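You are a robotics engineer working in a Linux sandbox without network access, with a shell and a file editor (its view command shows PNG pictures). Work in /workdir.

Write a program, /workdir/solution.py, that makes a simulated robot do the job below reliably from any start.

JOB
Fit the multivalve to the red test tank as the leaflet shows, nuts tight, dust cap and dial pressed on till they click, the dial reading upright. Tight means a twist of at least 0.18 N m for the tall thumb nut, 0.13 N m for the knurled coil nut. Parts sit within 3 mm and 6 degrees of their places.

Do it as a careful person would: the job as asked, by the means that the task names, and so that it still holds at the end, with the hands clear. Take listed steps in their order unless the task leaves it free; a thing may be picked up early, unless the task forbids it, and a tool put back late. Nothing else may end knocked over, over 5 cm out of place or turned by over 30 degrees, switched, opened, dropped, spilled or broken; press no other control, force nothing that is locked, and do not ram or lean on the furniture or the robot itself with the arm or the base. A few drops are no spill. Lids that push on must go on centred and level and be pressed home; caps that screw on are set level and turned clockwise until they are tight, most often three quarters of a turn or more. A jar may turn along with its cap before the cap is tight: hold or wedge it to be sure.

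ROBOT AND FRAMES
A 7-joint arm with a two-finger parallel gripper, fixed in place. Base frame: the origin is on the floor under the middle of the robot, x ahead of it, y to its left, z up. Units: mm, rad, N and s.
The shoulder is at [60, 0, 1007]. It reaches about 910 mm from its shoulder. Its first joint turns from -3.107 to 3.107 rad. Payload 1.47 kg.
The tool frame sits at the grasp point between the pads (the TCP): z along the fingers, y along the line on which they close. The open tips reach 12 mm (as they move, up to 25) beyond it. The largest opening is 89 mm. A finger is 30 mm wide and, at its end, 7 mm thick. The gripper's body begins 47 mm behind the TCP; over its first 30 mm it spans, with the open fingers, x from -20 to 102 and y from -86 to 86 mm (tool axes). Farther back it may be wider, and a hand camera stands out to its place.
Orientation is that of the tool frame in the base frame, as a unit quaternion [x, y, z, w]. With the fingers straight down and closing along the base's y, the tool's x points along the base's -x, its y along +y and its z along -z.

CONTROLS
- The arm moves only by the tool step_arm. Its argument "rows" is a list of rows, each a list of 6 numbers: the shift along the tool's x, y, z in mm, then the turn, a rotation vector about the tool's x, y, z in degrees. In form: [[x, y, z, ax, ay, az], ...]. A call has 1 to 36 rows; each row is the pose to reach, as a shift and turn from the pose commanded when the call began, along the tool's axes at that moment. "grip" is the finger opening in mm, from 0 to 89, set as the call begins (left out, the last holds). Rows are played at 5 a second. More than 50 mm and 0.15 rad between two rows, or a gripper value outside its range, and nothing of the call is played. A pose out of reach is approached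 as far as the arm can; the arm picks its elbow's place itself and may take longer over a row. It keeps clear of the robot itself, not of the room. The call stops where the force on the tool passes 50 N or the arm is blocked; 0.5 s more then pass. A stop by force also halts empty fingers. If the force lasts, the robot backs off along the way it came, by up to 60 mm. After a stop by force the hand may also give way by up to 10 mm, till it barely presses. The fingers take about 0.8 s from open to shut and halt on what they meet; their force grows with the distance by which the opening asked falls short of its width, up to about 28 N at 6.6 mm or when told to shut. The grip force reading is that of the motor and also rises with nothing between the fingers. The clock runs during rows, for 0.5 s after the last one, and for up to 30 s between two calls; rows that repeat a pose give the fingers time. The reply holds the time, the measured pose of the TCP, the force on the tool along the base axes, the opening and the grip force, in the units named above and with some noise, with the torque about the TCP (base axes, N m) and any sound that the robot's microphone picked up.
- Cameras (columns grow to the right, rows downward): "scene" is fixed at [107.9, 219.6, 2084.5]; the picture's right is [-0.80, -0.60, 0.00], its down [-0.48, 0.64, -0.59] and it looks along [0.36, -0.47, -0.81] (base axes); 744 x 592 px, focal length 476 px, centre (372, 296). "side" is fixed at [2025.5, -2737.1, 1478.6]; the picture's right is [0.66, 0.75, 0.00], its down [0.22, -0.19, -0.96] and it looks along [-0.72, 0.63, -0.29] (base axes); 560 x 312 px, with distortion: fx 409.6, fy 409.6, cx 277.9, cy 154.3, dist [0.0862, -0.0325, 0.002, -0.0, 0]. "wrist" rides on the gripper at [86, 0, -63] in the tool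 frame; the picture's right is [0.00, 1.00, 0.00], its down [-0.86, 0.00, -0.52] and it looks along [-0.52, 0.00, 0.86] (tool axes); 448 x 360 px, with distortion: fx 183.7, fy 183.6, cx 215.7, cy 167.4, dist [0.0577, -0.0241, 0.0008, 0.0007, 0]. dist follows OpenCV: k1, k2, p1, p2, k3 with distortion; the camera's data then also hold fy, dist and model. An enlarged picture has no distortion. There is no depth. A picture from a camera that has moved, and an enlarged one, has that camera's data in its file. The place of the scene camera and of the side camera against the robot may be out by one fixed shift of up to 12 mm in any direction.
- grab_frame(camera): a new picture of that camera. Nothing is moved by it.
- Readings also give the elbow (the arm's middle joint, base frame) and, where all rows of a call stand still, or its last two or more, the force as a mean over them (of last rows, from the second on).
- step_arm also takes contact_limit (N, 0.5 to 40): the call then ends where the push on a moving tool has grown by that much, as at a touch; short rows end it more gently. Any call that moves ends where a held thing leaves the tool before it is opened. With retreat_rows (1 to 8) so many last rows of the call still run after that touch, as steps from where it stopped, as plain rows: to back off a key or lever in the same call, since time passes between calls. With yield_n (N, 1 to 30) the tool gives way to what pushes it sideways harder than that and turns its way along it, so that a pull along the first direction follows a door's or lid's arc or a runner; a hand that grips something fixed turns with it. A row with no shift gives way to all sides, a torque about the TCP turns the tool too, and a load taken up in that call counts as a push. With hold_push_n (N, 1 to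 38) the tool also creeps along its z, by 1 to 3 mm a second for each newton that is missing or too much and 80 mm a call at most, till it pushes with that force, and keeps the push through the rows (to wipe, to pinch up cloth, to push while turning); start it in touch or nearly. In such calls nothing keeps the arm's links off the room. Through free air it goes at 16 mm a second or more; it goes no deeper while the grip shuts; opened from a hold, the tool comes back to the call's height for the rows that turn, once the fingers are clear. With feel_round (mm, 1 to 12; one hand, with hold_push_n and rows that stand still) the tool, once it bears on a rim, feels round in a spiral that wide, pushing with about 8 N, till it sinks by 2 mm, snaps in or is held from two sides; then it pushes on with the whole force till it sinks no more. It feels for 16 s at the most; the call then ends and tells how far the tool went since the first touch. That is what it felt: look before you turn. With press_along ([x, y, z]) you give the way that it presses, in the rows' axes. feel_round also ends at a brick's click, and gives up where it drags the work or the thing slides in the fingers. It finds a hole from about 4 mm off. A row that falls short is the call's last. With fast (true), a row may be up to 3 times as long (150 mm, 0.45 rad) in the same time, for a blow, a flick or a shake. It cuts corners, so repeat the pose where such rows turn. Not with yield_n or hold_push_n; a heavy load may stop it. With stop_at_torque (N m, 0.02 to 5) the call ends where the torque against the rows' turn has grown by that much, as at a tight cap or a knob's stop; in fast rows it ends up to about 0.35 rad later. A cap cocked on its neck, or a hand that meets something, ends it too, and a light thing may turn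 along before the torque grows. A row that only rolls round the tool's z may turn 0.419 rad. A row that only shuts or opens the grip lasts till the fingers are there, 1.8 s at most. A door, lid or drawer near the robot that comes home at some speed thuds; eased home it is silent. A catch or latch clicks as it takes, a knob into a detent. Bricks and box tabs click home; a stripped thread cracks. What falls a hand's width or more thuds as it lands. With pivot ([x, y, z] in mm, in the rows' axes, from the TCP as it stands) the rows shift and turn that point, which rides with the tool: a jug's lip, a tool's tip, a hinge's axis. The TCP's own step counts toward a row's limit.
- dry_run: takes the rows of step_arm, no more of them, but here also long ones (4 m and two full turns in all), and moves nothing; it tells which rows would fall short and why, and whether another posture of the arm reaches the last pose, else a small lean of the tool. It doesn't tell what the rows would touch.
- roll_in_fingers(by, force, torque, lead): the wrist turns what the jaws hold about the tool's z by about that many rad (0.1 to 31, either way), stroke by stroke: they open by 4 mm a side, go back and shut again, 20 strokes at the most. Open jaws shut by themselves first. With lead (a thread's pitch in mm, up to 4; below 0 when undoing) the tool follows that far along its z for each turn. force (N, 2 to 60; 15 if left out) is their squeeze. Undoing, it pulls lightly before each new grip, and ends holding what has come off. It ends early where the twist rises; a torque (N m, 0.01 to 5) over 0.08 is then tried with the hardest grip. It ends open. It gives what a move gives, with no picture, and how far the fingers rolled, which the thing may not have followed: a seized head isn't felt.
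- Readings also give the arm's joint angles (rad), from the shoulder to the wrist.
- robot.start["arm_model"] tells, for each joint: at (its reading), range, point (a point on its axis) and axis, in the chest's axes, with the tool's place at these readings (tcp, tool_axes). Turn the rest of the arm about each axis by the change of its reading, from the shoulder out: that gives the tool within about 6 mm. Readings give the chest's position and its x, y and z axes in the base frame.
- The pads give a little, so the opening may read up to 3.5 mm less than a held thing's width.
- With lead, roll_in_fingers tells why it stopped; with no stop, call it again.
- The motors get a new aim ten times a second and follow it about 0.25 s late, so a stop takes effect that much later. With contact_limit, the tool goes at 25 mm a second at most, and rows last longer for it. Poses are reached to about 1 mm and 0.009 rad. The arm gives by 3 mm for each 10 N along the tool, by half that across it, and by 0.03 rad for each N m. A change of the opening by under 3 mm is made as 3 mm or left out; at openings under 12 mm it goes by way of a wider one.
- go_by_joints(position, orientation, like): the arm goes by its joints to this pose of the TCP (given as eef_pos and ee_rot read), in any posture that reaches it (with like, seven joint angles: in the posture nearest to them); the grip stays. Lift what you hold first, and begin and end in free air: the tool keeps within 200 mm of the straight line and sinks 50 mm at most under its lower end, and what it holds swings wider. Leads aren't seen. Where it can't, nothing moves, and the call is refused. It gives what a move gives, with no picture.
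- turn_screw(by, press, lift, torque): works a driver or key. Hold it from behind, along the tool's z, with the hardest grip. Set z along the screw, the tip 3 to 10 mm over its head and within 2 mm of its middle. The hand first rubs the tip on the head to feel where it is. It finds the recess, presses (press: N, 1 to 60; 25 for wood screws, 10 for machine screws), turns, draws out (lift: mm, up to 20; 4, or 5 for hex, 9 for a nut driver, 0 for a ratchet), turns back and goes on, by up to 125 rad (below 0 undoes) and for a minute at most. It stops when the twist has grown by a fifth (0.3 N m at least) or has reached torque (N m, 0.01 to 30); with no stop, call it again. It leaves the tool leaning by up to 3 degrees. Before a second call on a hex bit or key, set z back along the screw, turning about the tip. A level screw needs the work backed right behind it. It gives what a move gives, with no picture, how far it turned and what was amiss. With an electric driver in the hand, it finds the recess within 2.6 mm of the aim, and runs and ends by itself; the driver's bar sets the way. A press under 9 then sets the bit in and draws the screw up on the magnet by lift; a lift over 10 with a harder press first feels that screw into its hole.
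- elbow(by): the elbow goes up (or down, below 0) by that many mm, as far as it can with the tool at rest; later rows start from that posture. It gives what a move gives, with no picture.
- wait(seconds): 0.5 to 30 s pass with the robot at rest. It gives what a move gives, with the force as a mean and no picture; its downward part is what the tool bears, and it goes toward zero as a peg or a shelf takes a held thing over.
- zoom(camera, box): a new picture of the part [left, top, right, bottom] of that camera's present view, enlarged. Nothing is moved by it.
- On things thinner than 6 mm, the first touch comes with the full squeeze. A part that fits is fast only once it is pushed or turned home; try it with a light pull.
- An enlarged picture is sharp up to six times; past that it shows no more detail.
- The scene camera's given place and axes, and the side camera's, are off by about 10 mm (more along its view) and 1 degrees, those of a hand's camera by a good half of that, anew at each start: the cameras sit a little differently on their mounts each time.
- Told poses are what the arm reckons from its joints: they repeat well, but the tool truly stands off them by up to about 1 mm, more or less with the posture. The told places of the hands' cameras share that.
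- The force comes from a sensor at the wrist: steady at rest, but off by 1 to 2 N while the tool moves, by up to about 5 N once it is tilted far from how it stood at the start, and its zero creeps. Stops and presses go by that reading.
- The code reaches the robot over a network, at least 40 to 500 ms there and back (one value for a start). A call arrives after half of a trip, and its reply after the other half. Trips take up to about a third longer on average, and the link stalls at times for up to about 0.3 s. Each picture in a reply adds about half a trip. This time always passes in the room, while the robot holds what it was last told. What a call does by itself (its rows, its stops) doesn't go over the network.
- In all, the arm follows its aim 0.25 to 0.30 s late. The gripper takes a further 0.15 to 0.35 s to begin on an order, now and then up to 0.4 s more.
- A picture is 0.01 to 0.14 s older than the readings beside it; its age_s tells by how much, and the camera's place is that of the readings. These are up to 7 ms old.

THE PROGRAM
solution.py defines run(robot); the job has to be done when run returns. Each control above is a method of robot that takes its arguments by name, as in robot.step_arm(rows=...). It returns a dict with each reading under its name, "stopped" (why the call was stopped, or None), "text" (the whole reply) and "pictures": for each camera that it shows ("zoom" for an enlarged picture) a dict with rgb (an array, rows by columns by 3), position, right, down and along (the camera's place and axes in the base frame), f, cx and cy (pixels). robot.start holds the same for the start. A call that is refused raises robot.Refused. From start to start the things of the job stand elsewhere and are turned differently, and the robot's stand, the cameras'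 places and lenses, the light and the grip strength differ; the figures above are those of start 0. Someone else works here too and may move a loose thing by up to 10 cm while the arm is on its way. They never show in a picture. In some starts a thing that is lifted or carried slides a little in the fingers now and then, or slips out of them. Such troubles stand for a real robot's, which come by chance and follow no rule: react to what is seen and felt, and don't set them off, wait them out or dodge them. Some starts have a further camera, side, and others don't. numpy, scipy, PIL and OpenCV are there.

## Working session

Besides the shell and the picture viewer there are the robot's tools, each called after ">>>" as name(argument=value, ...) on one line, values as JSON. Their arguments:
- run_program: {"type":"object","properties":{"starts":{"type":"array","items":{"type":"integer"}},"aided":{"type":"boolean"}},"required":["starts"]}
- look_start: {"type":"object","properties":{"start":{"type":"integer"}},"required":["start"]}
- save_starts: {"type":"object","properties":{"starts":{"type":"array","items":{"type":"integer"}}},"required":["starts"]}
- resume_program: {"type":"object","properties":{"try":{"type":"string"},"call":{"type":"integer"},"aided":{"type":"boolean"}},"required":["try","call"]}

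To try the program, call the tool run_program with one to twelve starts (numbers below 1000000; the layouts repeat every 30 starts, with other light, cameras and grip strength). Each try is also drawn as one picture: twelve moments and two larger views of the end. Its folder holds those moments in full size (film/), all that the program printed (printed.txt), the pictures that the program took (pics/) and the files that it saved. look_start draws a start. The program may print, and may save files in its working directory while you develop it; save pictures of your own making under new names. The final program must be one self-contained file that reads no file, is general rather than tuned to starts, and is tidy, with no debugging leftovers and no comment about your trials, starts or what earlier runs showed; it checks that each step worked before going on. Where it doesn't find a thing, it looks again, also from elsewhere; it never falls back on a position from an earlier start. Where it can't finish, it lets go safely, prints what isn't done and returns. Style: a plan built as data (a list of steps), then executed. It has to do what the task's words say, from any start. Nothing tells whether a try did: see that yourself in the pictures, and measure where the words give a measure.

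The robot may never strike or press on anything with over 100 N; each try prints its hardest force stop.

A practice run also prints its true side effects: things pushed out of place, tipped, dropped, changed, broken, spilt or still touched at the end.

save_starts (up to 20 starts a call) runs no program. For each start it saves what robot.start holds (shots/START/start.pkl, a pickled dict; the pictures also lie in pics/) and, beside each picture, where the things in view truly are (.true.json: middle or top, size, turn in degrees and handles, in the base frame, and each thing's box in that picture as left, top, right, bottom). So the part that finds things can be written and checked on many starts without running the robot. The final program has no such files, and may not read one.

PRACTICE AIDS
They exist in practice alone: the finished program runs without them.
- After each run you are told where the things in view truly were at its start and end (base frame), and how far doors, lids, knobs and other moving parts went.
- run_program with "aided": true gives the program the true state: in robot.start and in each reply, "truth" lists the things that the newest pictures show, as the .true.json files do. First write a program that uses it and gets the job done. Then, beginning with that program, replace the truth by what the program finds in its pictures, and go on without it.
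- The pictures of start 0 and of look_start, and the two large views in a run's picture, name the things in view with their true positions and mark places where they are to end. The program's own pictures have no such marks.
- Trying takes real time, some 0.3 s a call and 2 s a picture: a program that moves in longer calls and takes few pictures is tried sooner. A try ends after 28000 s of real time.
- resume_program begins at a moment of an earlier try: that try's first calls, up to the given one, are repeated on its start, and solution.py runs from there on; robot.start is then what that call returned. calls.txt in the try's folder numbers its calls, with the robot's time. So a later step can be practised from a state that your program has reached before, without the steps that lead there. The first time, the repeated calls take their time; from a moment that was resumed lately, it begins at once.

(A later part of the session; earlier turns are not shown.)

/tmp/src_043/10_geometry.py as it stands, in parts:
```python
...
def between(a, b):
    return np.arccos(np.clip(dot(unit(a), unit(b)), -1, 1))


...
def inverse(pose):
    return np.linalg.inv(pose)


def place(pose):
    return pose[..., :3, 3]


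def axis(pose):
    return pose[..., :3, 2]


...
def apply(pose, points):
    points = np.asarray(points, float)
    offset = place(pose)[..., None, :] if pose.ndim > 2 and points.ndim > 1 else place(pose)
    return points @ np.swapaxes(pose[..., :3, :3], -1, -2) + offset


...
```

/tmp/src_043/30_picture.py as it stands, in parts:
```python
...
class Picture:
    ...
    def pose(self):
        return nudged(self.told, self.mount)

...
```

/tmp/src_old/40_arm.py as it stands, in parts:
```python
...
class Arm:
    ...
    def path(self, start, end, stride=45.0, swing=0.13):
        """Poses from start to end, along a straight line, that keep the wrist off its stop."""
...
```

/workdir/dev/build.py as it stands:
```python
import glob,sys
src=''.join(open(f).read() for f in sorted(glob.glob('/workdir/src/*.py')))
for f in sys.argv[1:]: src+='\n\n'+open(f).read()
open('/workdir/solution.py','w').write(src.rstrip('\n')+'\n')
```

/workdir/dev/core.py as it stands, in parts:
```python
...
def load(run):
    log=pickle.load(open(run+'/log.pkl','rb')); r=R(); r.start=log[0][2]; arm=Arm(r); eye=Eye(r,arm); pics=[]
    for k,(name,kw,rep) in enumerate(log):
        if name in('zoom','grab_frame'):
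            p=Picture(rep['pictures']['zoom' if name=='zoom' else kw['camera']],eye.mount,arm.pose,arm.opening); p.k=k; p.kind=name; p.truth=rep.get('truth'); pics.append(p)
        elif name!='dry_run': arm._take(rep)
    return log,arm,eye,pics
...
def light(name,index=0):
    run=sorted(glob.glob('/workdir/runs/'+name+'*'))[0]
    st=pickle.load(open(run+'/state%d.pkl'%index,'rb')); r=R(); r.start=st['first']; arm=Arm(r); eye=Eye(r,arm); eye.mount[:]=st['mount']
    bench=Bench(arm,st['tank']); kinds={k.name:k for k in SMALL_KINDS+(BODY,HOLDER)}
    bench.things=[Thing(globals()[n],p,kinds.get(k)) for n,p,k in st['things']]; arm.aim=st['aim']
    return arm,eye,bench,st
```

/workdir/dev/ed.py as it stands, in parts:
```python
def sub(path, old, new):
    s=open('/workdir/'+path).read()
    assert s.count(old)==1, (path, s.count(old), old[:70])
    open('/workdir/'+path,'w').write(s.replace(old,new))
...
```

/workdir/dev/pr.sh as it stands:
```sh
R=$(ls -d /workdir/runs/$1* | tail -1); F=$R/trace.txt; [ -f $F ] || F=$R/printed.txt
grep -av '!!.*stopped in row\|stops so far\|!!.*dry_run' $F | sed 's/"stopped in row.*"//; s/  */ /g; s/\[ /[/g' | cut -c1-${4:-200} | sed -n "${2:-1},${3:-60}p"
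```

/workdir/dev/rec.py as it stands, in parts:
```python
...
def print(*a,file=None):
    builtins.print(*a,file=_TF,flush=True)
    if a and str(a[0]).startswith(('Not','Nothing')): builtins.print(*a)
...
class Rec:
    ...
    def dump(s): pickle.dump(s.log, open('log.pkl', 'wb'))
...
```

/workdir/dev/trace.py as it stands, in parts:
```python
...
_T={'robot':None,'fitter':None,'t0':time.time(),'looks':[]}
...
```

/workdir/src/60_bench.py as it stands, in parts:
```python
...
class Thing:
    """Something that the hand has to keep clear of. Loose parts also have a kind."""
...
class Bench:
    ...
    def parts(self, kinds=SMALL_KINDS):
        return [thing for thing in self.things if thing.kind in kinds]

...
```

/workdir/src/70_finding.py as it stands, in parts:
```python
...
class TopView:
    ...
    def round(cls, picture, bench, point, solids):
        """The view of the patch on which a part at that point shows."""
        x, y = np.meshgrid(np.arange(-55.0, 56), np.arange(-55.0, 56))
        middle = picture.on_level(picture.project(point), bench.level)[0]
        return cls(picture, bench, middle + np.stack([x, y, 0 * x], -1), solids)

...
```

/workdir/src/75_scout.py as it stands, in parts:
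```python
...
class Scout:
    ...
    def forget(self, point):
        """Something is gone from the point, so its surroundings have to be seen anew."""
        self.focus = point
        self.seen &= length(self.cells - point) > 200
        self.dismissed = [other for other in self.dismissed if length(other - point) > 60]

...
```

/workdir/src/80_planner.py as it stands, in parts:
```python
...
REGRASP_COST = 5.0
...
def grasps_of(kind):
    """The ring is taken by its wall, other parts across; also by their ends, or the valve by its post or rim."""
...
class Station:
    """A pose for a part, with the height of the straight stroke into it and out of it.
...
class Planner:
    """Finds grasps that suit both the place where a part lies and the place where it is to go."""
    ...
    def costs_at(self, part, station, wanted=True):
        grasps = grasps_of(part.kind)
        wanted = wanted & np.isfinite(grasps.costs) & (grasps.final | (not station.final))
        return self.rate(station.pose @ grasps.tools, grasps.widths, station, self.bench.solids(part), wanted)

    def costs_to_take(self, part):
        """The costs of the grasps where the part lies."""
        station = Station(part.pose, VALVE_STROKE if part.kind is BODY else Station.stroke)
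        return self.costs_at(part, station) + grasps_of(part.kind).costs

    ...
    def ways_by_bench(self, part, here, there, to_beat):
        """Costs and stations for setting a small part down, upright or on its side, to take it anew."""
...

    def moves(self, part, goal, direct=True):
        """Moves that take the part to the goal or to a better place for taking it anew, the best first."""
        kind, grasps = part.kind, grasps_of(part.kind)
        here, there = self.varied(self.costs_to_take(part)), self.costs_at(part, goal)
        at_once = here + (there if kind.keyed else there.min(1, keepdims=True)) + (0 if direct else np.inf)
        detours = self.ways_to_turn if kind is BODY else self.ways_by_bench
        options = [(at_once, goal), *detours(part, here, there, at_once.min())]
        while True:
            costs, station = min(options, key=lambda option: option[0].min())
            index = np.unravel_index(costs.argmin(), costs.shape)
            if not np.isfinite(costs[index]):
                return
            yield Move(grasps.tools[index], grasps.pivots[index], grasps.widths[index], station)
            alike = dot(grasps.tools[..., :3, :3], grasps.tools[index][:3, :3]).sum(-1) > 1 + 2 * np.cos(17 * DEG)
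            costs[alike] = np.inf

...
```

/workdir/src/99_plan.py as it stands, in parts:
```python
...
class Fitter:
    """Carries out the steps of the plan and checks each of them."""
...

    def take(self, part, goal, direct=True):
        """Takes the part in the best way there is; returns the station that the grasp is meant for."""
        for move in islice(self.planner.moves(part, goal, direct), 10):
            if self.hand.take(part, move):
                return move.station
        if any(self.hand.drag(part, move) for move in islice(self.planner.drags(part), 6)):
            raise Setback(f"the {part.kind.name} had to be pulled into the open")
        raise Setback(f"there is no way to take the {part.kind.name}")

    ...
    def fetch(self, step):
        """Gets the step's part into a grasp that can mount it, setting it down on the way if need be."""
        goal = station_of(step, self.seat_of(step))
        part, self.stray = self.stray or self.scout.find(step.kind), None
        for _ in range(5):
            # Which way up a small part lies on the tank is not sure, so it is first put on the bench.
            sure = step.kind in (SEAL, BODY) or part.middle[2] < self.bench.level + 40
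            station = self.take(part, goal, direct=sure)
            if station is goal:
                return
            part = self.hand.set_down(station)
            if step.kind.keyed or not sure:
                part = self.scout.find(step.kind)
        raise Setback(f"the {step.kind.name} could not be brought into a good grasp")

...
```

View /tmp/a.png

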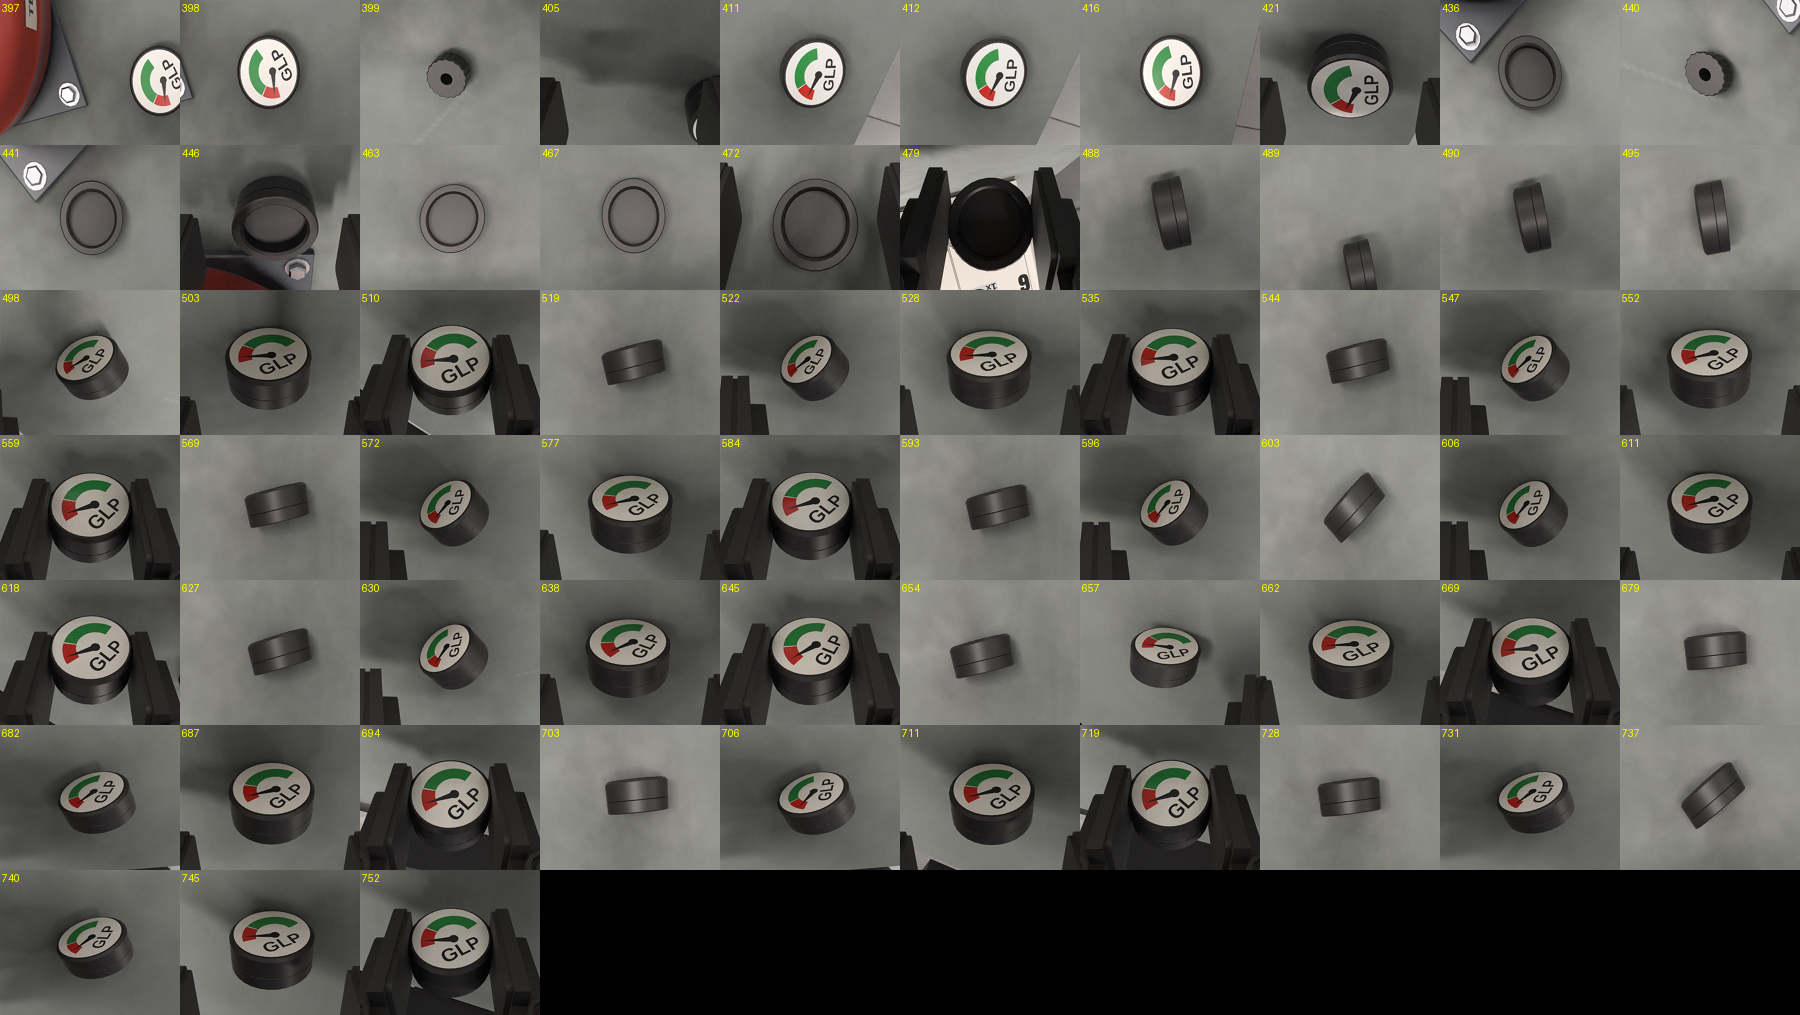

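>>> resume_program(try="047_start308", call=304)

```text
start 308: the program ran to its end; ended at 748 s after 0 calls; force stops 1, the hardest at 50 N; side effects: none; picture: runs/049_start308/film.png
truly, at the start (base frame, mm): seal ring middle [746.0, -152.0, 753.0], turned -45.0 degrees; multivalve middle [908.0, -88.0, 799.0], turned -45.0 degrees; valve coil middle [592.0, 187.0, 754.0], turned 26.0 degrees; tall thumb nut middle [602.0, 103.0, 753.0], turned 138.0 degrees; tall thumb nut middle [679.0, -173.0, 753.0], turned 42.0 degrees; dust cap middle [586.0, -55.0, 748.0], turned 163.0 degrees; level dial middle [657.0, 234.0, 748.0], turned -78.0 degrees; knurled coil nut middle [811.0, -123.0, 747.0], turned -10.0 degrees
truly, at the end (base frame, mm): multivalve middle [731.0, 33.0, 810.0], turned -45.0 degrees; valve coil middle [592.0, 187.0, 754.0], turned 26.0 degrees; tall thumb nut middle [778.0, -14.0, 838.0], turned -84.0 degrees; tall thumb nut middle [684.0, 79.0, 838.0], turned 146.0 degrees; dust cap middle [725.0, 7.0, 840.0], turned 120.0 degrees; level dial middle [657.0, 234.0, 748.0], turned -78.0 degrees; knurled coil nut middle [811.0, -123.0, 747.0], turned -10.0 degrees; multivalve leaflet middle [974.0, 236.0, 873.0], turned -62.0 degrees
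time: 748.2
eef_pos: [722.8, 5.9, 887.5]
ee_rot: [0.924, -0.383, 0.01, -0.005]
contact_force: [-0.3, -0.5, -0.1]
ft_torque: [0.09, -0.04, -0.01]
opening: 0.0
finger_force: 20.5
joint angles: [0.14, 0.742, -0.204, 1.223, 0.152, 1.168, 0.719]
elbow: [295.0, 22.1, 1188.0]
joints allow a turn about the tool's z of: [2.618, -4.014]
chest position: [-0.0, 0.1, 1007.0]
chest axes: [[1.0, 0.0, 0.0], [0.0, 1.0, 0.0], [0.0, 0.0, 1.0]]
stops so far: 1, the hardest at 50 N
```

```bash
cd /workdir && cat solution.py && ls runs | tail -5 && awk '{d=$2-p; p=$2; printf "%s:%s%.1f ", $1, ($4=="step_arm"?"":substr($4,1,1)), d} END{print ""}' runs/047_start308/calls.txt | fold -w 220 | sed -n 1,9p
```

```text
def run(robot):
    print(robot.start["text"])
047_start311
048_start300
048_start305
048_start308
049_start308
1:g3.5 2:3.0 3:g0.1 4:z0.1 5:2.1 6:z0.1 7:1.8 8:z0.1 9:4.5 10:z0.1 11:4.4 12:z0.1 13:4.4 14:z0.1 15:2.3 16:4.8 17:g0.1 18:z0.7 19:z0.9 20:z2.2 21:z3.2 22:z2.0 23:z2.1 24:z2.8 25:z2.0 26:3.1 27:4.9 28:d0.2 29:7.2 30:g0.1 
31:z0.5 32:z2.1 33:z2.2 34:3.7 35:d0.1 36:3.2 37:d0.1 38:z0.1 39:1.1 40:2.2 41:1.5 42:1.2 43:d0.2 44:4.7 45:z0.0 46:1.3 47:1.2 48:1.0 49:1.0 50:1.1 51:1.8 52:1.5 53:1.7 54:z0.1 55:1.8 56:d0.2 57:4.4 58:z0.1 59:g0.2 60:10
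.0 61:d0.2 62:2.6 63:d0.0 64:z0.1 65:1.2 66:4.2 67:2.0 68:3.6 69:d0.2 70:4.6 71:z0.1 72:1.3 73:1.2 74:1.0 75:1.0 76:1.0 77:2.9 78:18.7 79:1.6 80:1.2 81:2.8 82:z0.1 83:2.8 84:d0.2 85:4.8 86:g0.1 87:z0.3 88:3.9 89:d0.1 90:
6.2 91:d0.0 92:z0.1 93:2.2 94:1.6 95:d0.2 96:4.0 97:g0.1 98:z0.4 99:z1.9 100:d2.1 101:1.8 102:g0.1 103:z0.5 104:z0.8 105:z0.9 106:4.7 107:d0.1 108:2.8 109:d0.1 110:z0.0 111:1.2 112:2.2 113:1.8 114:1.2 115:d0.2 116:4.4 11
7:z0.1 118:1.3 119:2.1 120:1.4 121:1.8 122:1.6 123:d0.1 124:6.8 125:1.9 126:d0.0 127:z0.1 128:1.2 129:2.4 130:1.6 131:1.2 132:d0.4 133:6.8 134:2.0 135:z0.1 136:1.3 137:2.0 138:1.5 139:1.8 140:1.9 141:d0.1 142:3.2 143:d0.
1 144:z0.0 145:1.2 146:2.0 147:1.4 148:1.2 149:d0.2 150:4.8 151:z0.1 152:1.2 153:1.2 154:1.0 155:1.0 156:1.1 157:1.6 158:1.6 159:1.2 160:1.0 161:1.4 162:1.8 163:z0.1 164:1.3 165:d0.1 166:1.2 167:d0.1 168:z0.1 169:1.1 170
:2.0 171:1.0 172:1.1 173:1.0 174:r64.0 175:r68.5 176:1.6 177:1.2 178:1.4 179:1.8 180:z0.1 181:1.5 182:d0.3 183:3.8 184:g0.1 185:z0.3 186:z2.9 187:5.2 188:d0.1 189:5.2 190:3.2 191:d0.1 192:z0.0 193:1.2 194:2.4 195:1.6 196
:1.3 197:d0.4 198:6.4 199:3.2 200:z0.1 201:1.2 202:2.1 203:1.4 204:1.8 205:2.0 206:d0.1 207:2.8 208:d0.1 209:z0.1 210:1.1 211:2.4 212:1.7 213:1.2 214:d0.4 215:7.6 216:1.0 217:z0.1 218:1.3 219:2.0 220:1.7 221:1.8 222:2.1 
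223:d0.1 224:2.4 225:d0.1 226:z0.0 227:1.2 228:2.6 229:1.6 230:1.2 231:d0.3 232:6.6 233:z0.1 234:1.3 235:1.1 236:1.1 237:1.0 238:1.0 239:1.8 240:1.6 241:1.2 242:1.0 243:1.9 244:1.8 245:z0.0 246:1.4 247:d0.1 248:1.2 249:d
```

>>> resume_program(try="047_start308", call=173)

```text
start 308: the program ran to its end; ended at 298 s after 0 calls; force stops 1, the hardest at 50 N; side effects: none; picture: runs/050_start308/film.png
truly, at the start (base frame, mm): seal ring middle [746.0, -152.0, 753.0], turned -45.0 degrees; multivalve middle [908.0, -88.0, 799.0], turned -45.0 degrees; valve coil middle [592.0, 187.0, 754.0], turned 26.0 degrees; tall thumb nut middle [602.0, 103.0, 753.0], turned 138.0 degrees; tall thumb nut middle [679.0, -173.0, 753.0], turned 42.0 degrees; dust cap middle [586.0, -55.0, 748.0], turned 163.0 degrees; level dial middle [657.0, 234.0, 748.0], turned -78.0 degrees; knurled coil nut middle [811.0, -123.0, 747.0], turned -10.0 degrees
truly, at the end (base frame, mm): multivalve middle [731.0, 33.0, 810.0], turned -45.0 degrees; valve coil middle [592.0, 187.0, 754.0], turned 26.0 degrees; tall thumb nut middle [602.0, 103.0, 753.0], turned 138.0 degrees; tall thumb nut middle [684.0, 79.0, 844.0], turned -84.0 degrees; dust cap middle [586.0, -55.0, 748.0], turned 163.0 degrees; level dial middle [657.0, 234.0, 748.0], turned -78.0 degrees; knurled coil nut middle [811.0, -123.0, 747.0], turned -10.0 degrees; multivalve leaflet middle [974.0, 236.0, 873.0], turned -62.0 degrees
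time: 297.6
eef_pos: [683.2, 78.2, 874.5]
ee_rot: [0.964, 0.265, 0.0, 0.005]
contact_force: [0.0, -0.1, -0.3]
ft_torque: [0.02, 0.01, 0.01]
opening: 41.6
finger_force: 0.0
joint angles: [-0.127, 0.651, 0.347, 1.433, -0.244, 1.1, -0.271]
elbow: [277.0, -9.9, 1210.0]
joints allow a turn about the tool's z of: [3.665, -3.142]
chest position: [-0.0, 0.1, 1007.0]
chest axes: [[1.0, 0.0, 0.0], [0.0, 1.0, 0.0], [0.0, 0.0, 1.0]]
stops so far: 1, the hardest at 50 N
```

>>> resume_program(try="047_start308", call=79)

```text
start 308: the program ran to its end; ended at 161 s after 0 calls; force stops 1, the hardest at 50 N; side effects: mv valve is still touched; picture: runs/051_start308/film.png
truly, at the start (base frame, mm): seal ring middle [746.0, -152.0, 753.0], turned -45.0 degrees; multivalve middle [908.0, -88.0, 799.0], turned -45.0 degrees; valve coil middle [592.0, 187.0, 754.0], turned 26.0 degrees; tall thumb nut middle [602.0, 103.0, 753.0], turned 138.0 degrees; tall thumb nut middle [679.0, -173.0, 753.0], turned 42.0 degrees; dust cap middle [586.0, -55.0, 748.0], turned 163.0 degrees; level dial middle [657.0, 234.0, 748.0], turned -78.0 degrees; knurled coil nut middle [811.0, -123.0, 747.0], turned -10.0 degrees
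truly, at the end (base frame, mm): multivalve middle [731.0, 33.0, 812.0], turned -45.0 degrees; valve coil middle [592.0, 187.0, 754.0], turned 26.0 degrees; tall thumb nut middle [602.0, 103.0, 753.0], turned 138.0 degrees; tall thumb nut middle [679.0, -173.0, 753.0], turned 42.0 degrees; dust cap middle [586.0, -55.0, 748.0], turned 163.0 degrees; level dial middle [657.0, 234.0, 748.0], turned -78.0 degrees; knurled coil nut middle [811.0, -123.0, 747.0], turned -10.0 degrees; multivalve leaflet middle [974.0, 236.0, 873.0], turned -62.0 degrees
time: 160.8
eef_pos: [718.8, 35.4, 827.2]
ee_rot: [0.948, -0.002, 0.319, 0.006]
contact_force: [0.1, 0.1, -6.0]
mean force: [0.81, -0.4, -4.02]
ft_torque: [-0.01, 0.05, -0.01]
opening: 80.0
finger_force: 27.6
joint angles: [0.115, 0.571, -0.119, 1.993, -0.396, -0.073, 0.447]
elbow: [261.1, 17.1, 1225.0]
joints allow a turn about the tool's z of: [4.014, -4.189]
chest position: [0.1, 0.1, 1007.0]
chest axes: [[1.0, 0.0, -0.0001], [0.0, 1.0, 0.0], [0.0001, 0.0, 1.0]]
stops so far: 1, the hardest at 50 N
```

>>> resume_program(try="047_start308", call=78)

```text
start 308: the program ran to its end; ended at 159 s after 0 calls; force stops 1, the hardest at 50 N; side effects: mv valve is still touched; picture: runs/052_start308/film.png
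truly, at the start (base frame, mm): seal ring middle [746.0, -152.0, 753.0], turned -45.0 degrees; multivalve middle [908.0, -88.0, 799.0], turned -45.0 degrees; valve coil middle [592.0, 187.0, 754.0], turned 26.0 degrees; tall thumb nut middle [602.0, 103.0, 753.0], turned 138.0 degrees; tall thumb nut middle [679.0, -173.0, 753.0], turned 42.0 degrees; dust cap middle [586.0, -55.0, 748.0], turned 163.0 degrees; level dial middle [657.0, 234.0, 748.0], turned -78.0 degrees; knurled coil nut middle [811.0, -123.0, 747.0], turned -10.0 degrees
truly, at the end (base frame, mm): multivalve middle [731.0, 33.0, 811.0], turned -45.0 degrees; valve coil middle [592.0, 187.0, 754.0], turned 26.0 degrees; tall thumb nut middle [602.0, 103.0, 753.0], turned 138.0 degrees; tall thumb nut middle [679.0, -173.0, 753.0], turned 42.0 degrees; level dial middle [657.0, 234.0, 748.0], turned -78.0 degrees; knurled coil nut middle [811.0, -123.0, 747.0], turned -10.0 degrees; multivalve leaflet middle [974.0, 236.0, 873.0], turned -62.0 degrees
time: 159.2
eef_pos: [719.1, 35.7, 826.0]
ee_rot: [0.946, -0.003, 0.323, 0.01]
contact_force: [0.4, -0.3, -0.4]
mean force: [-0.45, -0.56, -0.16]
ft_torque: [-0.24, -0.08, -0.06]
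opening: 80.0
finger_force: 27.7
joint angles: [0.154, 0.578, -0.159, 1.995, -0.393, -0.089, 0.461]
elbow: [262.1, 23.1, 1224.0]
joints allow a turn about the tool's z of: [4.014, -4.189]
the tool went since the first touch: [1.4, 0.6, 1.4]
chest position: [-0.0, 0.1, 1007.0]
chest axes: [[1.0, 0.0, 0.0], [0.0, 1.0, 0.0], [0.0, 0.0, 1.0]]
stops so far: 1, the hardest at 50 N
stopped in row 3: the force on the tool passed its limit at 50 N (the readings are from after the stop); the commanded pose is now the measured one
```

```bash
cd /workdir && sed -n 508,520p runs/047_start305/calls.txt && cat > dev/loop.py <<'EOF'
RESUME=('048_start305',5,6)
_attempt2=Fitter.attempt
def attempt(self,step):
    self.arm.aim=self.arm.pose
    for p in self.bench.parts([GAUGE]): self.bench.things.remove(p); self.scout.forget(place(self.arm.pose))
    return _attempt2(self,step)
Fitter.attempt=attempt
_moves=Planner.moves
def moves(self,part,goal,direct=True):
    pickle.dump(dict(part=part.pose,goal=goal.pose,stroke=goal.stroke,aim=self.arm.aim,things=[(next(k for k,v in globals().items() if v is t.shape),t.pose,t.kind and t.kind.name) for t in self.bench.things]),open('plan%d.pkl'%len(_T['robot'].log),'wb'))
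    return _moves(self,part,goal,direct)
Planner.moves=moves
EOF
python3 dev/build.py dev/rec.py dev/trace.py dev/loop.py
```

```text
508 1133.7 s zoom
509 1135.1 s step_arm
510 1137.4 s step_arm
511 1139.2 s step_arm
512 1141.1 s step_arm
513 1143.1 s step_arm
514 1143.4 s dry_run
515 1147.5 s step_arm
516 1147.7 s grab_frame
517 1148.2 s zoom
518 1149.3 s dry_run
519 1153.8 s step_arm
520 1154.0 s zoom
```

>>> resume_program(try="047_start305", call=514, aided=true)

```text
start 305: the program ran to its end; ended at 1498 s after 198 calls; force stops 0; side effects: none; picture: runs/053_start305/film.png
truly, at the start (base frame, mm): seal ring middle [677.0, 23.0, 753.0], turned -4.0 degrees; multivalve middle [754.0, 180.0, 799.0], turned 0.0 degrees; valve coil middle [574.0, 287.0, 754.0], turned -11.0 degrees; tall thumb nut middle [389.0, 244.0, 753.0], turned -124.0 degrees; tall thumb nut middle [600.0, -27.0, 753.0], turned -109.0 degrees; dust cap middle [764.0, -3.0, 748.0], turned -132.0 degrees; level dial middle [462.0, 9.0, 748.0], turned 16.0 degrees; knurled coil nut middle [410.0, 76.0, 747.0], turned 1.0 degrees
truly, at the end (base frame, mm): seal ring middle [541.0, 140.0, 812.0], turned -2.0 degrees; multivalve middle [545.0, 140.0, 810.0], turned 0.0 degrees; valve coil middle [574.0, 287.0, 754.0], turned -11.0 degrees; tall thumb nut middle [610.0, 140.0, 838.0], turned -7.0 degrees; tall thumb nut middle [478.0, 140.0, 838.0], turned 116.0 degrees; dust cap middle [559.0, 117.0, 840.0], turned -148.0 degrees; level dial middle [524.0, 140.0, 844.0], turned 2.0 degrees; knurled coil nut middle [410.0, 76.0, 747.0], turned 1.0 degrees; multivalve leaflet middle [549.0, 448.0, 873.0], turned -2.0 degrees
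```

```bash
cd /workdir && cp dev/clean_v2.py solution.py && sh dev/pr.sh 053 1 200 170 | grep -a 'take\|Setback\|no way\|no travel\|let go\|Done' ; ls runs/053*/
```

```text
[12 t1160] take dial [-168, 57] lean 7 w37 -> ([-163, 52], 0)
[28 t1188] let go [-159, 59]
[36 t1201] take dial [-156, 57] lean 8 w37 -> ([-163, 52], 0)
[52 t1230] let go [-159, 60]
[60 t1242] take dial [-156, 58] lean 8 w37 -> ([-163, 52], 0)
[76 t1272] let go [-159, 59]
[84 t1284] take dial [-156, 58] lean 6 w37 -> ([-163, 52], 0)
[102 t1327] let go [-159, 59]
[110 t1340] take dial [-166, 62] lean 4 w37 -> ([-163, 52], 0)
[126 t1369] let go [-158, 59]
Setback: the dial could not be brought into a good grasp.
[143 t1397] take dial [-158, 58] lean 38 w37 -> ([-159, 59], 1)
[159 t1431] let go [-158, 59]
[164 t1440] take dial [-158, 59] lean 0 w37 -> goal
[182 t1476] let go [-17, 0]
Done: dial clicked on upright.
calls.txt
film
film.png
log.pkl
meta.pkl
pics
plan111.pkl
plan13.pkl
plan144.pkl
plan165.pkl
plan37.pkl
plan61.pkl
plan85.pkl
printed.txt
solution.py
state5.pkl
trace.txt
```

```bash
cd /workdir && cat > dev/t33.py <<'EOF'
import sys,time; sys.path.insert(0,'/workdir/dev')
from core import *
arm,eye,bench,st=light('053',5); kinds={k.name:k for k in SMALL_KINDS+(BODY,HOLDER)}
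for n in (13,37,61,85,111,144):
    d=pickle.load(open(glob.glob('/workdir/runs/053*')[0]+'/plan%d.pkl'%n,'rb'))
    bench.things=[Thing(globals()[a],p,kinds.get(k)) for a,p,k in d['things']]; arm.aim=d['aim']
    part=bench.parts([GAUGE])[0]; pl=Planner(arm,bench); goal=Station(d['goal'],d['stroke'],final=True)
    here,there=pl.costs_to_take(part),pl.costs_at(part,goal); g=grasps_of(GAUGE)
    print(n,'axis',axis(part.pose),'here',here.min().round(1),'once',(here+there).min().round(1),'from_upright',((there+g.costs).min()+1).round(1))
    for costs,s in pl.ways_by_bench(part,here,there,(here+there).min()):
        i=np.unravel_index(costs.argmin(),costs.shape)
        print('   ',apply(inverse(bench.tank),place(s.pose))[:2].round(),axis(s.pose),'cost %.1f'%costs.min(),'here %.1f'%here[i],'station %.1f'%pl.costs_at(part,s)[i[0]].min(),'lean %.0f'%(between(axis(part.pose@g.tools[i]),-Z)/DEG))
EOF
python3 dev/t33.py
```

```text
13 axis [ 0.5   0.87 -0.  ] here 0.3 once inf from_upright 2.1
    [-159.  119.] [0. 0. 1.] cost 28.3 here 1.6 station 19.6 lean 38
    [-166.  115.] [0.87 0.5  0.  ] cost 27.2 here 0.3 station 0.0 lean 7
    [-167.  119.] [1. 0. 0.] cost 27.3 here 0.3 station 0.0 lean 7
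    [-152.  115.] [-0.87  0.5   0.  ] cost 29.2 here 0.3 station 0.4 lean 10
    [-159.   59.] [0. 0. 1.] cost 27.9 here 1.6 station 19.2 lean 38
    [-163.   52.] [0.5  0.87 0.  ] cost 26.9 here 0.3 station 0.0 lean 7
    [-159.   51.] [0. 1. 0.] cost 27.1 here 0.3 station 0.1 lean 7
    [-155.   52.] [-0.5   0.87  0.  ] cost 27.6 here 0.3 station 0.2 lean 10
    [-183.  107.] [0. 0. 1.] cost 28.1 here 1.6 station 19.4 lean 38
    [-190.  103.] [0.87 0.5  0.  ] cost 27.2 here 0.3 station 0.0 lean 7
    [-179.  100.] [-0.5   0.87  0.  ] cost 27.8 here 0.3 station 0.1 lean 7
    [-176.  103.] [-0.87  0.5   0.  ] cost 29.2 here 0.3 station 0.4 lean 10
37 axis [ 0.5   0.87 -0.01] here 0.4 once inf from_upright 2.1
    [-159.  119.] [0. 0. 1.] cost 28.5 here 1.8 station 19.6 lean 38
    [-166.  115.] [0.87 0.5  0.  ] cost 27.3 here 0.4 station 0.0 lean 8
    [-167.  119.] [1. 0. 0.] cost 27.4 here 0.4 station 0.0 lean 8
    [-152.  115.] [-0.87  0.5   0.  ] cost 29.3 here 0.4 station 0.4 lean 11
    [-159.   59.] [0. 0. 1.] cost 28.2 here 1.8 station 19.2 lean 38
    [-163.   52.] [0.5  0.87 0.  ] cost 27.0 here 0.4 station 0.0 lean 8
    [-159.   51.] [0. 1. 0.] cost 27.2 here 0.4 station 0.1 lean 8
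    [-155.   52.] [-0.5   0.87  0.  ] cost 27.7 here 0.4 station 0.2 lean 8
    [-183.  107.] [0. 0. 1.] cost 28.3 here 1.8 station 19.4 lean 38
    [-190.  103.] [0.87 0.5  0.  ] cost 27.2 here 0.4 station 0.0 lean 8
    [-179.  100.] [-0.5   0.87  0.  ] cost 27.9 here 0.4 station 0.1 lean 8
    [-176.  103.] [-0.87  0.5   0.  ] cost 29.3 here 0.4 station 0.4 lean 11
61 axis [ 0.5   0.87 -0.  ] here 0.4 once inf from_upright 2.1
    [-159.  119.] [0. 0. 1.] cost 28.5 here 1.8 station 19.6 lean 38
    [-166.  115.] [0.87 0.5  0.  ] cost 27.3 here 0.4 station 0.0 lean 8
    [-167.  119.] [1. 0. 0.] cost 27.4 here 0.4 station 0.0 lean 8
    [-152.  115.] [-0.87  0.5   0.  ] cost 29.3 here 0.4 station 0.4 lean 11
    [-159.   59.] [0. 0. 1.] cost 28.2 here 1.8 station 19.2 lean 38
    [-163.   52.] [0.5  0.87 0.  ] cost 27.0 here 0.4 station 0.0 lean 8
    [-159.   51.] [0. 1. 0.] cost 27.2 here 0.4 station 0.1 lean 8
    [-155.   52.] [-0.5   0.87  0.  ] cost 27.7 here 0.4 station 0.2 lean 8
    [-183.  107.] [0. 0. 1.] cost 28.3 here 1.8 station 19.4 lean 38
    [-190.  103.] [0.87 0.5  0.  ] cost 27.2 here 0.4 station 0.0 lean 8
    [-179.  100.] [-0.5   0.87  0.  ] cost 27.9 here 0.4 station 0.1 lean 8
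    [-176.  103.] [-0.87  0.5   0.  ] cost 29.3 here 0.4 station 0.4 lean 11
85 axis [ 0.49  0.87 -0.01] here 0.3 once inf from_upright 2.1
    [-159.  119.] [0. 0. 1.] cost 28.3 here 1.6 station 19.6 lean 38
    [-166.  115.] [0.87 0.5  0.  ] cost 27.2 here 0.3 station 0.0 lean 6
    [-167.  119.] [1. 0. 0.] cost 27.3 here 0.3 station 0.0 lean 6
    [-152.  115.] [-0.87  0.5   0.  ] cost 29.2 here 0.3 station 0.4 lean 10
    [-159.   59.] [0. 0. 1.] cost 27.9 here 1.6 station 19.2 lean 38
    [-163.   52.] [0.5  0.87 0.  ] cost 26.9 here 0.3 station 0.0 lean 6
    [-159.   51.] [0. 1. 0.] cost 27.1 here 0.3 station 0.1 lean 6
    [-155.   52.] [-0.5   0.87  0.  ] cost 27.6 here 0.3 station 0.2 lean 10
    [-183.  107.] [0. 0. 1.] cost 28.0 here 1.6 station 19.4 lean 38
    [-190.  103.] [0.87 0.5  0.  ] cost 27.2 here 0.3 station 0.0 lean 6
    [-179.  100.] [-0.5   0.87  0.  ] cost 27.8 here 0.3 station 0.1 lean 6
    [-176.  103.] [-0.87  0.5   0.  ] cost 29.1 here 0.3 station 0.4 lean 10
111 axis [ 0.5   0.87 -0.  ] here 0.1 once inf from_upright 2.1
    [-159.  119.] [0. 0. 1.] cost 27.8 here 1.1 station 19.6 lean 38
    [-166.  115.] [0.87 0.5  0.  ] cost 27.0 here 0.1 station 0.0 lean 4
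    [-167.  119.] [1. 0. 0.] cost 27.1 here 0.1 station 0.0 lean 4
    [-152.  115.] [-0.87  0.5   0.  ] cost 29.0 here 0.1 station 0.4 lean 8
    [-159.   59.] [0. 0. 1.] cost 27.4 here 1.1 station 19.2 lean 38
    [-163.   52.] [0.5  0.87 0.  ] cost 26.6 here 0.1 station 0.0 lean 4
    [-159.   51.] [0. 1. 0.] cost 26.8 here 0.1 station 0.1 lean 4
    [-155.   52.] [-0.5   0.87  0.  ] cost 27.4 here 0.1 station 0.2 lean 4
    [-183.  107.] [0. 0. 1.] cost 27.6 here 1.1 station 19.4 lean 38
    [-190.  103.] [0.87 0.5  0.  ] cost 26.9 here 0.1 station 0.0 lean 4
    [-179.  100.] [-0.5   0.87  0.  ] cost 27.6 here 0.1 station 0.1 lean 4
    [-176.  103.] [-0.87  0.5   0.  ] cost 29.0 here 0.1 station 0.4 lean 8
144 axis [ 0.49  0.87 -0.  ] here 0.0 once inf from_upright 2.1
    [-159.  119.] [0. 0. 1.] cost 22.3 here 1.8 station 13.4 lean 38
    [-166.  115.] [0.87 0.5  0.  ] cost 26.9 here 0.0 station 0.0 lean 2
    [-167.  119.] [1. 0. 0.] cost 27.0 here 0.0 station 0.0 lean 2
    [-152.  115.] [-0.87  0.5   0.  ] cost 28.9 here 0.1 station 0.4 lean 8
    [-159.   59.] [0. 0. 1.] cost 22.0 here 1.8 station 13.1 lean 38
    [-163.   52.] [0.5  0.87 0.  ] cost 26.6 here 0.0 station 0.0 lean 2
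    [-159.   51.] [0. 1. 0.] cost 26.8 here 0.0 station 0.1 lean 2
    [-155.   52.] [-0.5   0.87  0.  ] cost 27.3 here 0.0 station 0.2 lean 2
    [-183.  107.] [0. 0. 1.] cost 22.3 here 1.8 station 13.4 lean 38
    [-190.  103.] [0.87 0.5  0.  ] cost 26.9 here 0.0 station 0.0 lean 2
    [-179.  100.] [-0.5   0.87  0.  ] cost 27.5 here 0.0 station 0.1 lean 2
    [-176.  103.] [-0.87  0.5   0.  ] cost 28.9 here 0.1 station 0.4 lean 8
```

```bash
cd /workdir && python3 - <<'EOF'
import sys; sys.path.insert(0,'/workdir/dev')
from ed import sub
sub('src/80_planner.py','''    def moves(self, part, goal, direct=True):
        """Moves that take the part to the goal or to a better place for taking it anew, the best first."""
''','''    def moves(self, part, goal, direct, detours):
        """Moves that take the part to the goal or to a better place for taking it anew, the best first.

        Each of the detours already made weighs against one more that does not leave the part upright.
        """
''')
sub('src/80_planner.py','''        detours = self.ways_to_turn if kind is BODY else self.ways_by_bench
        options = [(at_once, goal), *detours(part, here, there, at_once.min())]
''','''        ways = self.ways_to_turn if kind is BODY else self.ways_by_bench
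        options = [(costs + REGRASP_COST * detours * (axis(station.pose)[2] < 0.9), station)
                   for costs, station in [(at_once, goal), *ways(part, here, there, at_once.min())]]
''')
sub('src/99_plan.py','''    def take(self, part, goal, direct=True):''','''    def take(self, part, goal, direct, detours=0):''')
sub('src/99_plan.py','''self.planner.moves(part, goal, direct), 10)''','''self.planner.moves(part, goal, direct, detours), 10)''')
sub('src/99_plan.py','''        for _ in range(5):
            # Which way up''','''        for detours in range(5):
            # Which way up''')
sub('src/99_plan.py','''self.take(part, goal, direct=sure)''','''self.take(part, goal, sure, detours)''')
EOF
sed -i '/^_moves=Planner.moves/,$d' dev/loop.py && grep -n "\.moves(\|self.take(" src/*.py && python3 dev/build.py dev/rec.py dev/trace.py dev/loop.py
```

```text
src/99_plan.py:77:        for move in islice(self.planner.moves(part, goal, direct, detours), 10):
src/99_plan.py:108:                self.hand.set_down(self.take(part, station_of(step, self.seat_of(step)), direct=False))
src/99_plan.py:117:            station = self.take(part, goal, sure, detours)
```

>>> resume_program(try="047_start305", call=514, aided=true)

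```text
start 305: the program ran to its end; ended at 1305 s after 92 calls; force stops 0; side effects: none; picture: runs/054_start305/film.png
truly, at the start (base frame, mm): seal ring middle [677.0, 23.0, 753.0], turned -4.0 degrees; multivalve middle [754.0, 180.0, 799.0], turned 0.0 degrees; valve coil middle [574.0, 287.0, 754.0], turned -11.0 degrees; tall thumb nut middle [389.0, 244.0, 753.0], turned -124.0 degrees; tall thumb nut middle [600.0, -27.0, 753.0], turned -109.0 degrees; dust cap middle [764.0, -3.0, 748.0], turned -132.0 degrees; level dial middle [462.0, 9.0, 748.0], turned 16.0 degrees; knurled coil nut middle [410.0, 76.0, 747.0], turned 1.0 degrees
truly, at the end (base frame, mm): multivalve middle [545.0, 140.0, 810.0], turned 0.0 degrees; valve coil middle [574.0, 287.0, 754.0], turned -11.0 degrees; tall thumb nut middle [610.0, 140.0, 838.0], turned -7.0 degrees; tall thumb nut middle [478.0, 140.0, 838.0], turned 116.0 degrees; dust cap middle [559.0, 117.0, 840.0], turned -148.0 degrees; level dial middle [524.0, 140.0, 844.0], turned 3.0 degrees; knurled coil nut middle [410.0, 76.0, 747.0], turned 1.0 degrees; multivalve leaflet middle [549.0, 448.0, 873.0], turned -2.0 degrees
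```

```bash
cd /workdir && sh dev/pr.sh 054 1 200 170 | grep -a 'take\|Setback\|Done'; python3 dev/build.py && awk 'length>120' solution.py; python3 /tmp/unused.py; cp solution.py dev/clean_v3.py; tail -5 solution.py
```

```text
[12 t1160] take dial [-168, 57] lean 7 w37 -> ([-163, 52], 0)
[36 t1200] take dial [-157, 58] lean 38 w37 -> ([-159, 59], 1)
[57 t1244] take dial [-158, 64] lean 0 w37 -> goal
Done: dial clicked on upright.
unused def run
unused local outline {'eye'}
            print("Not done:", ", ".join(step.name for step in PLAN[index:]))
            break
    else:
        fitter.review()
    fitter.stand_clear()
```

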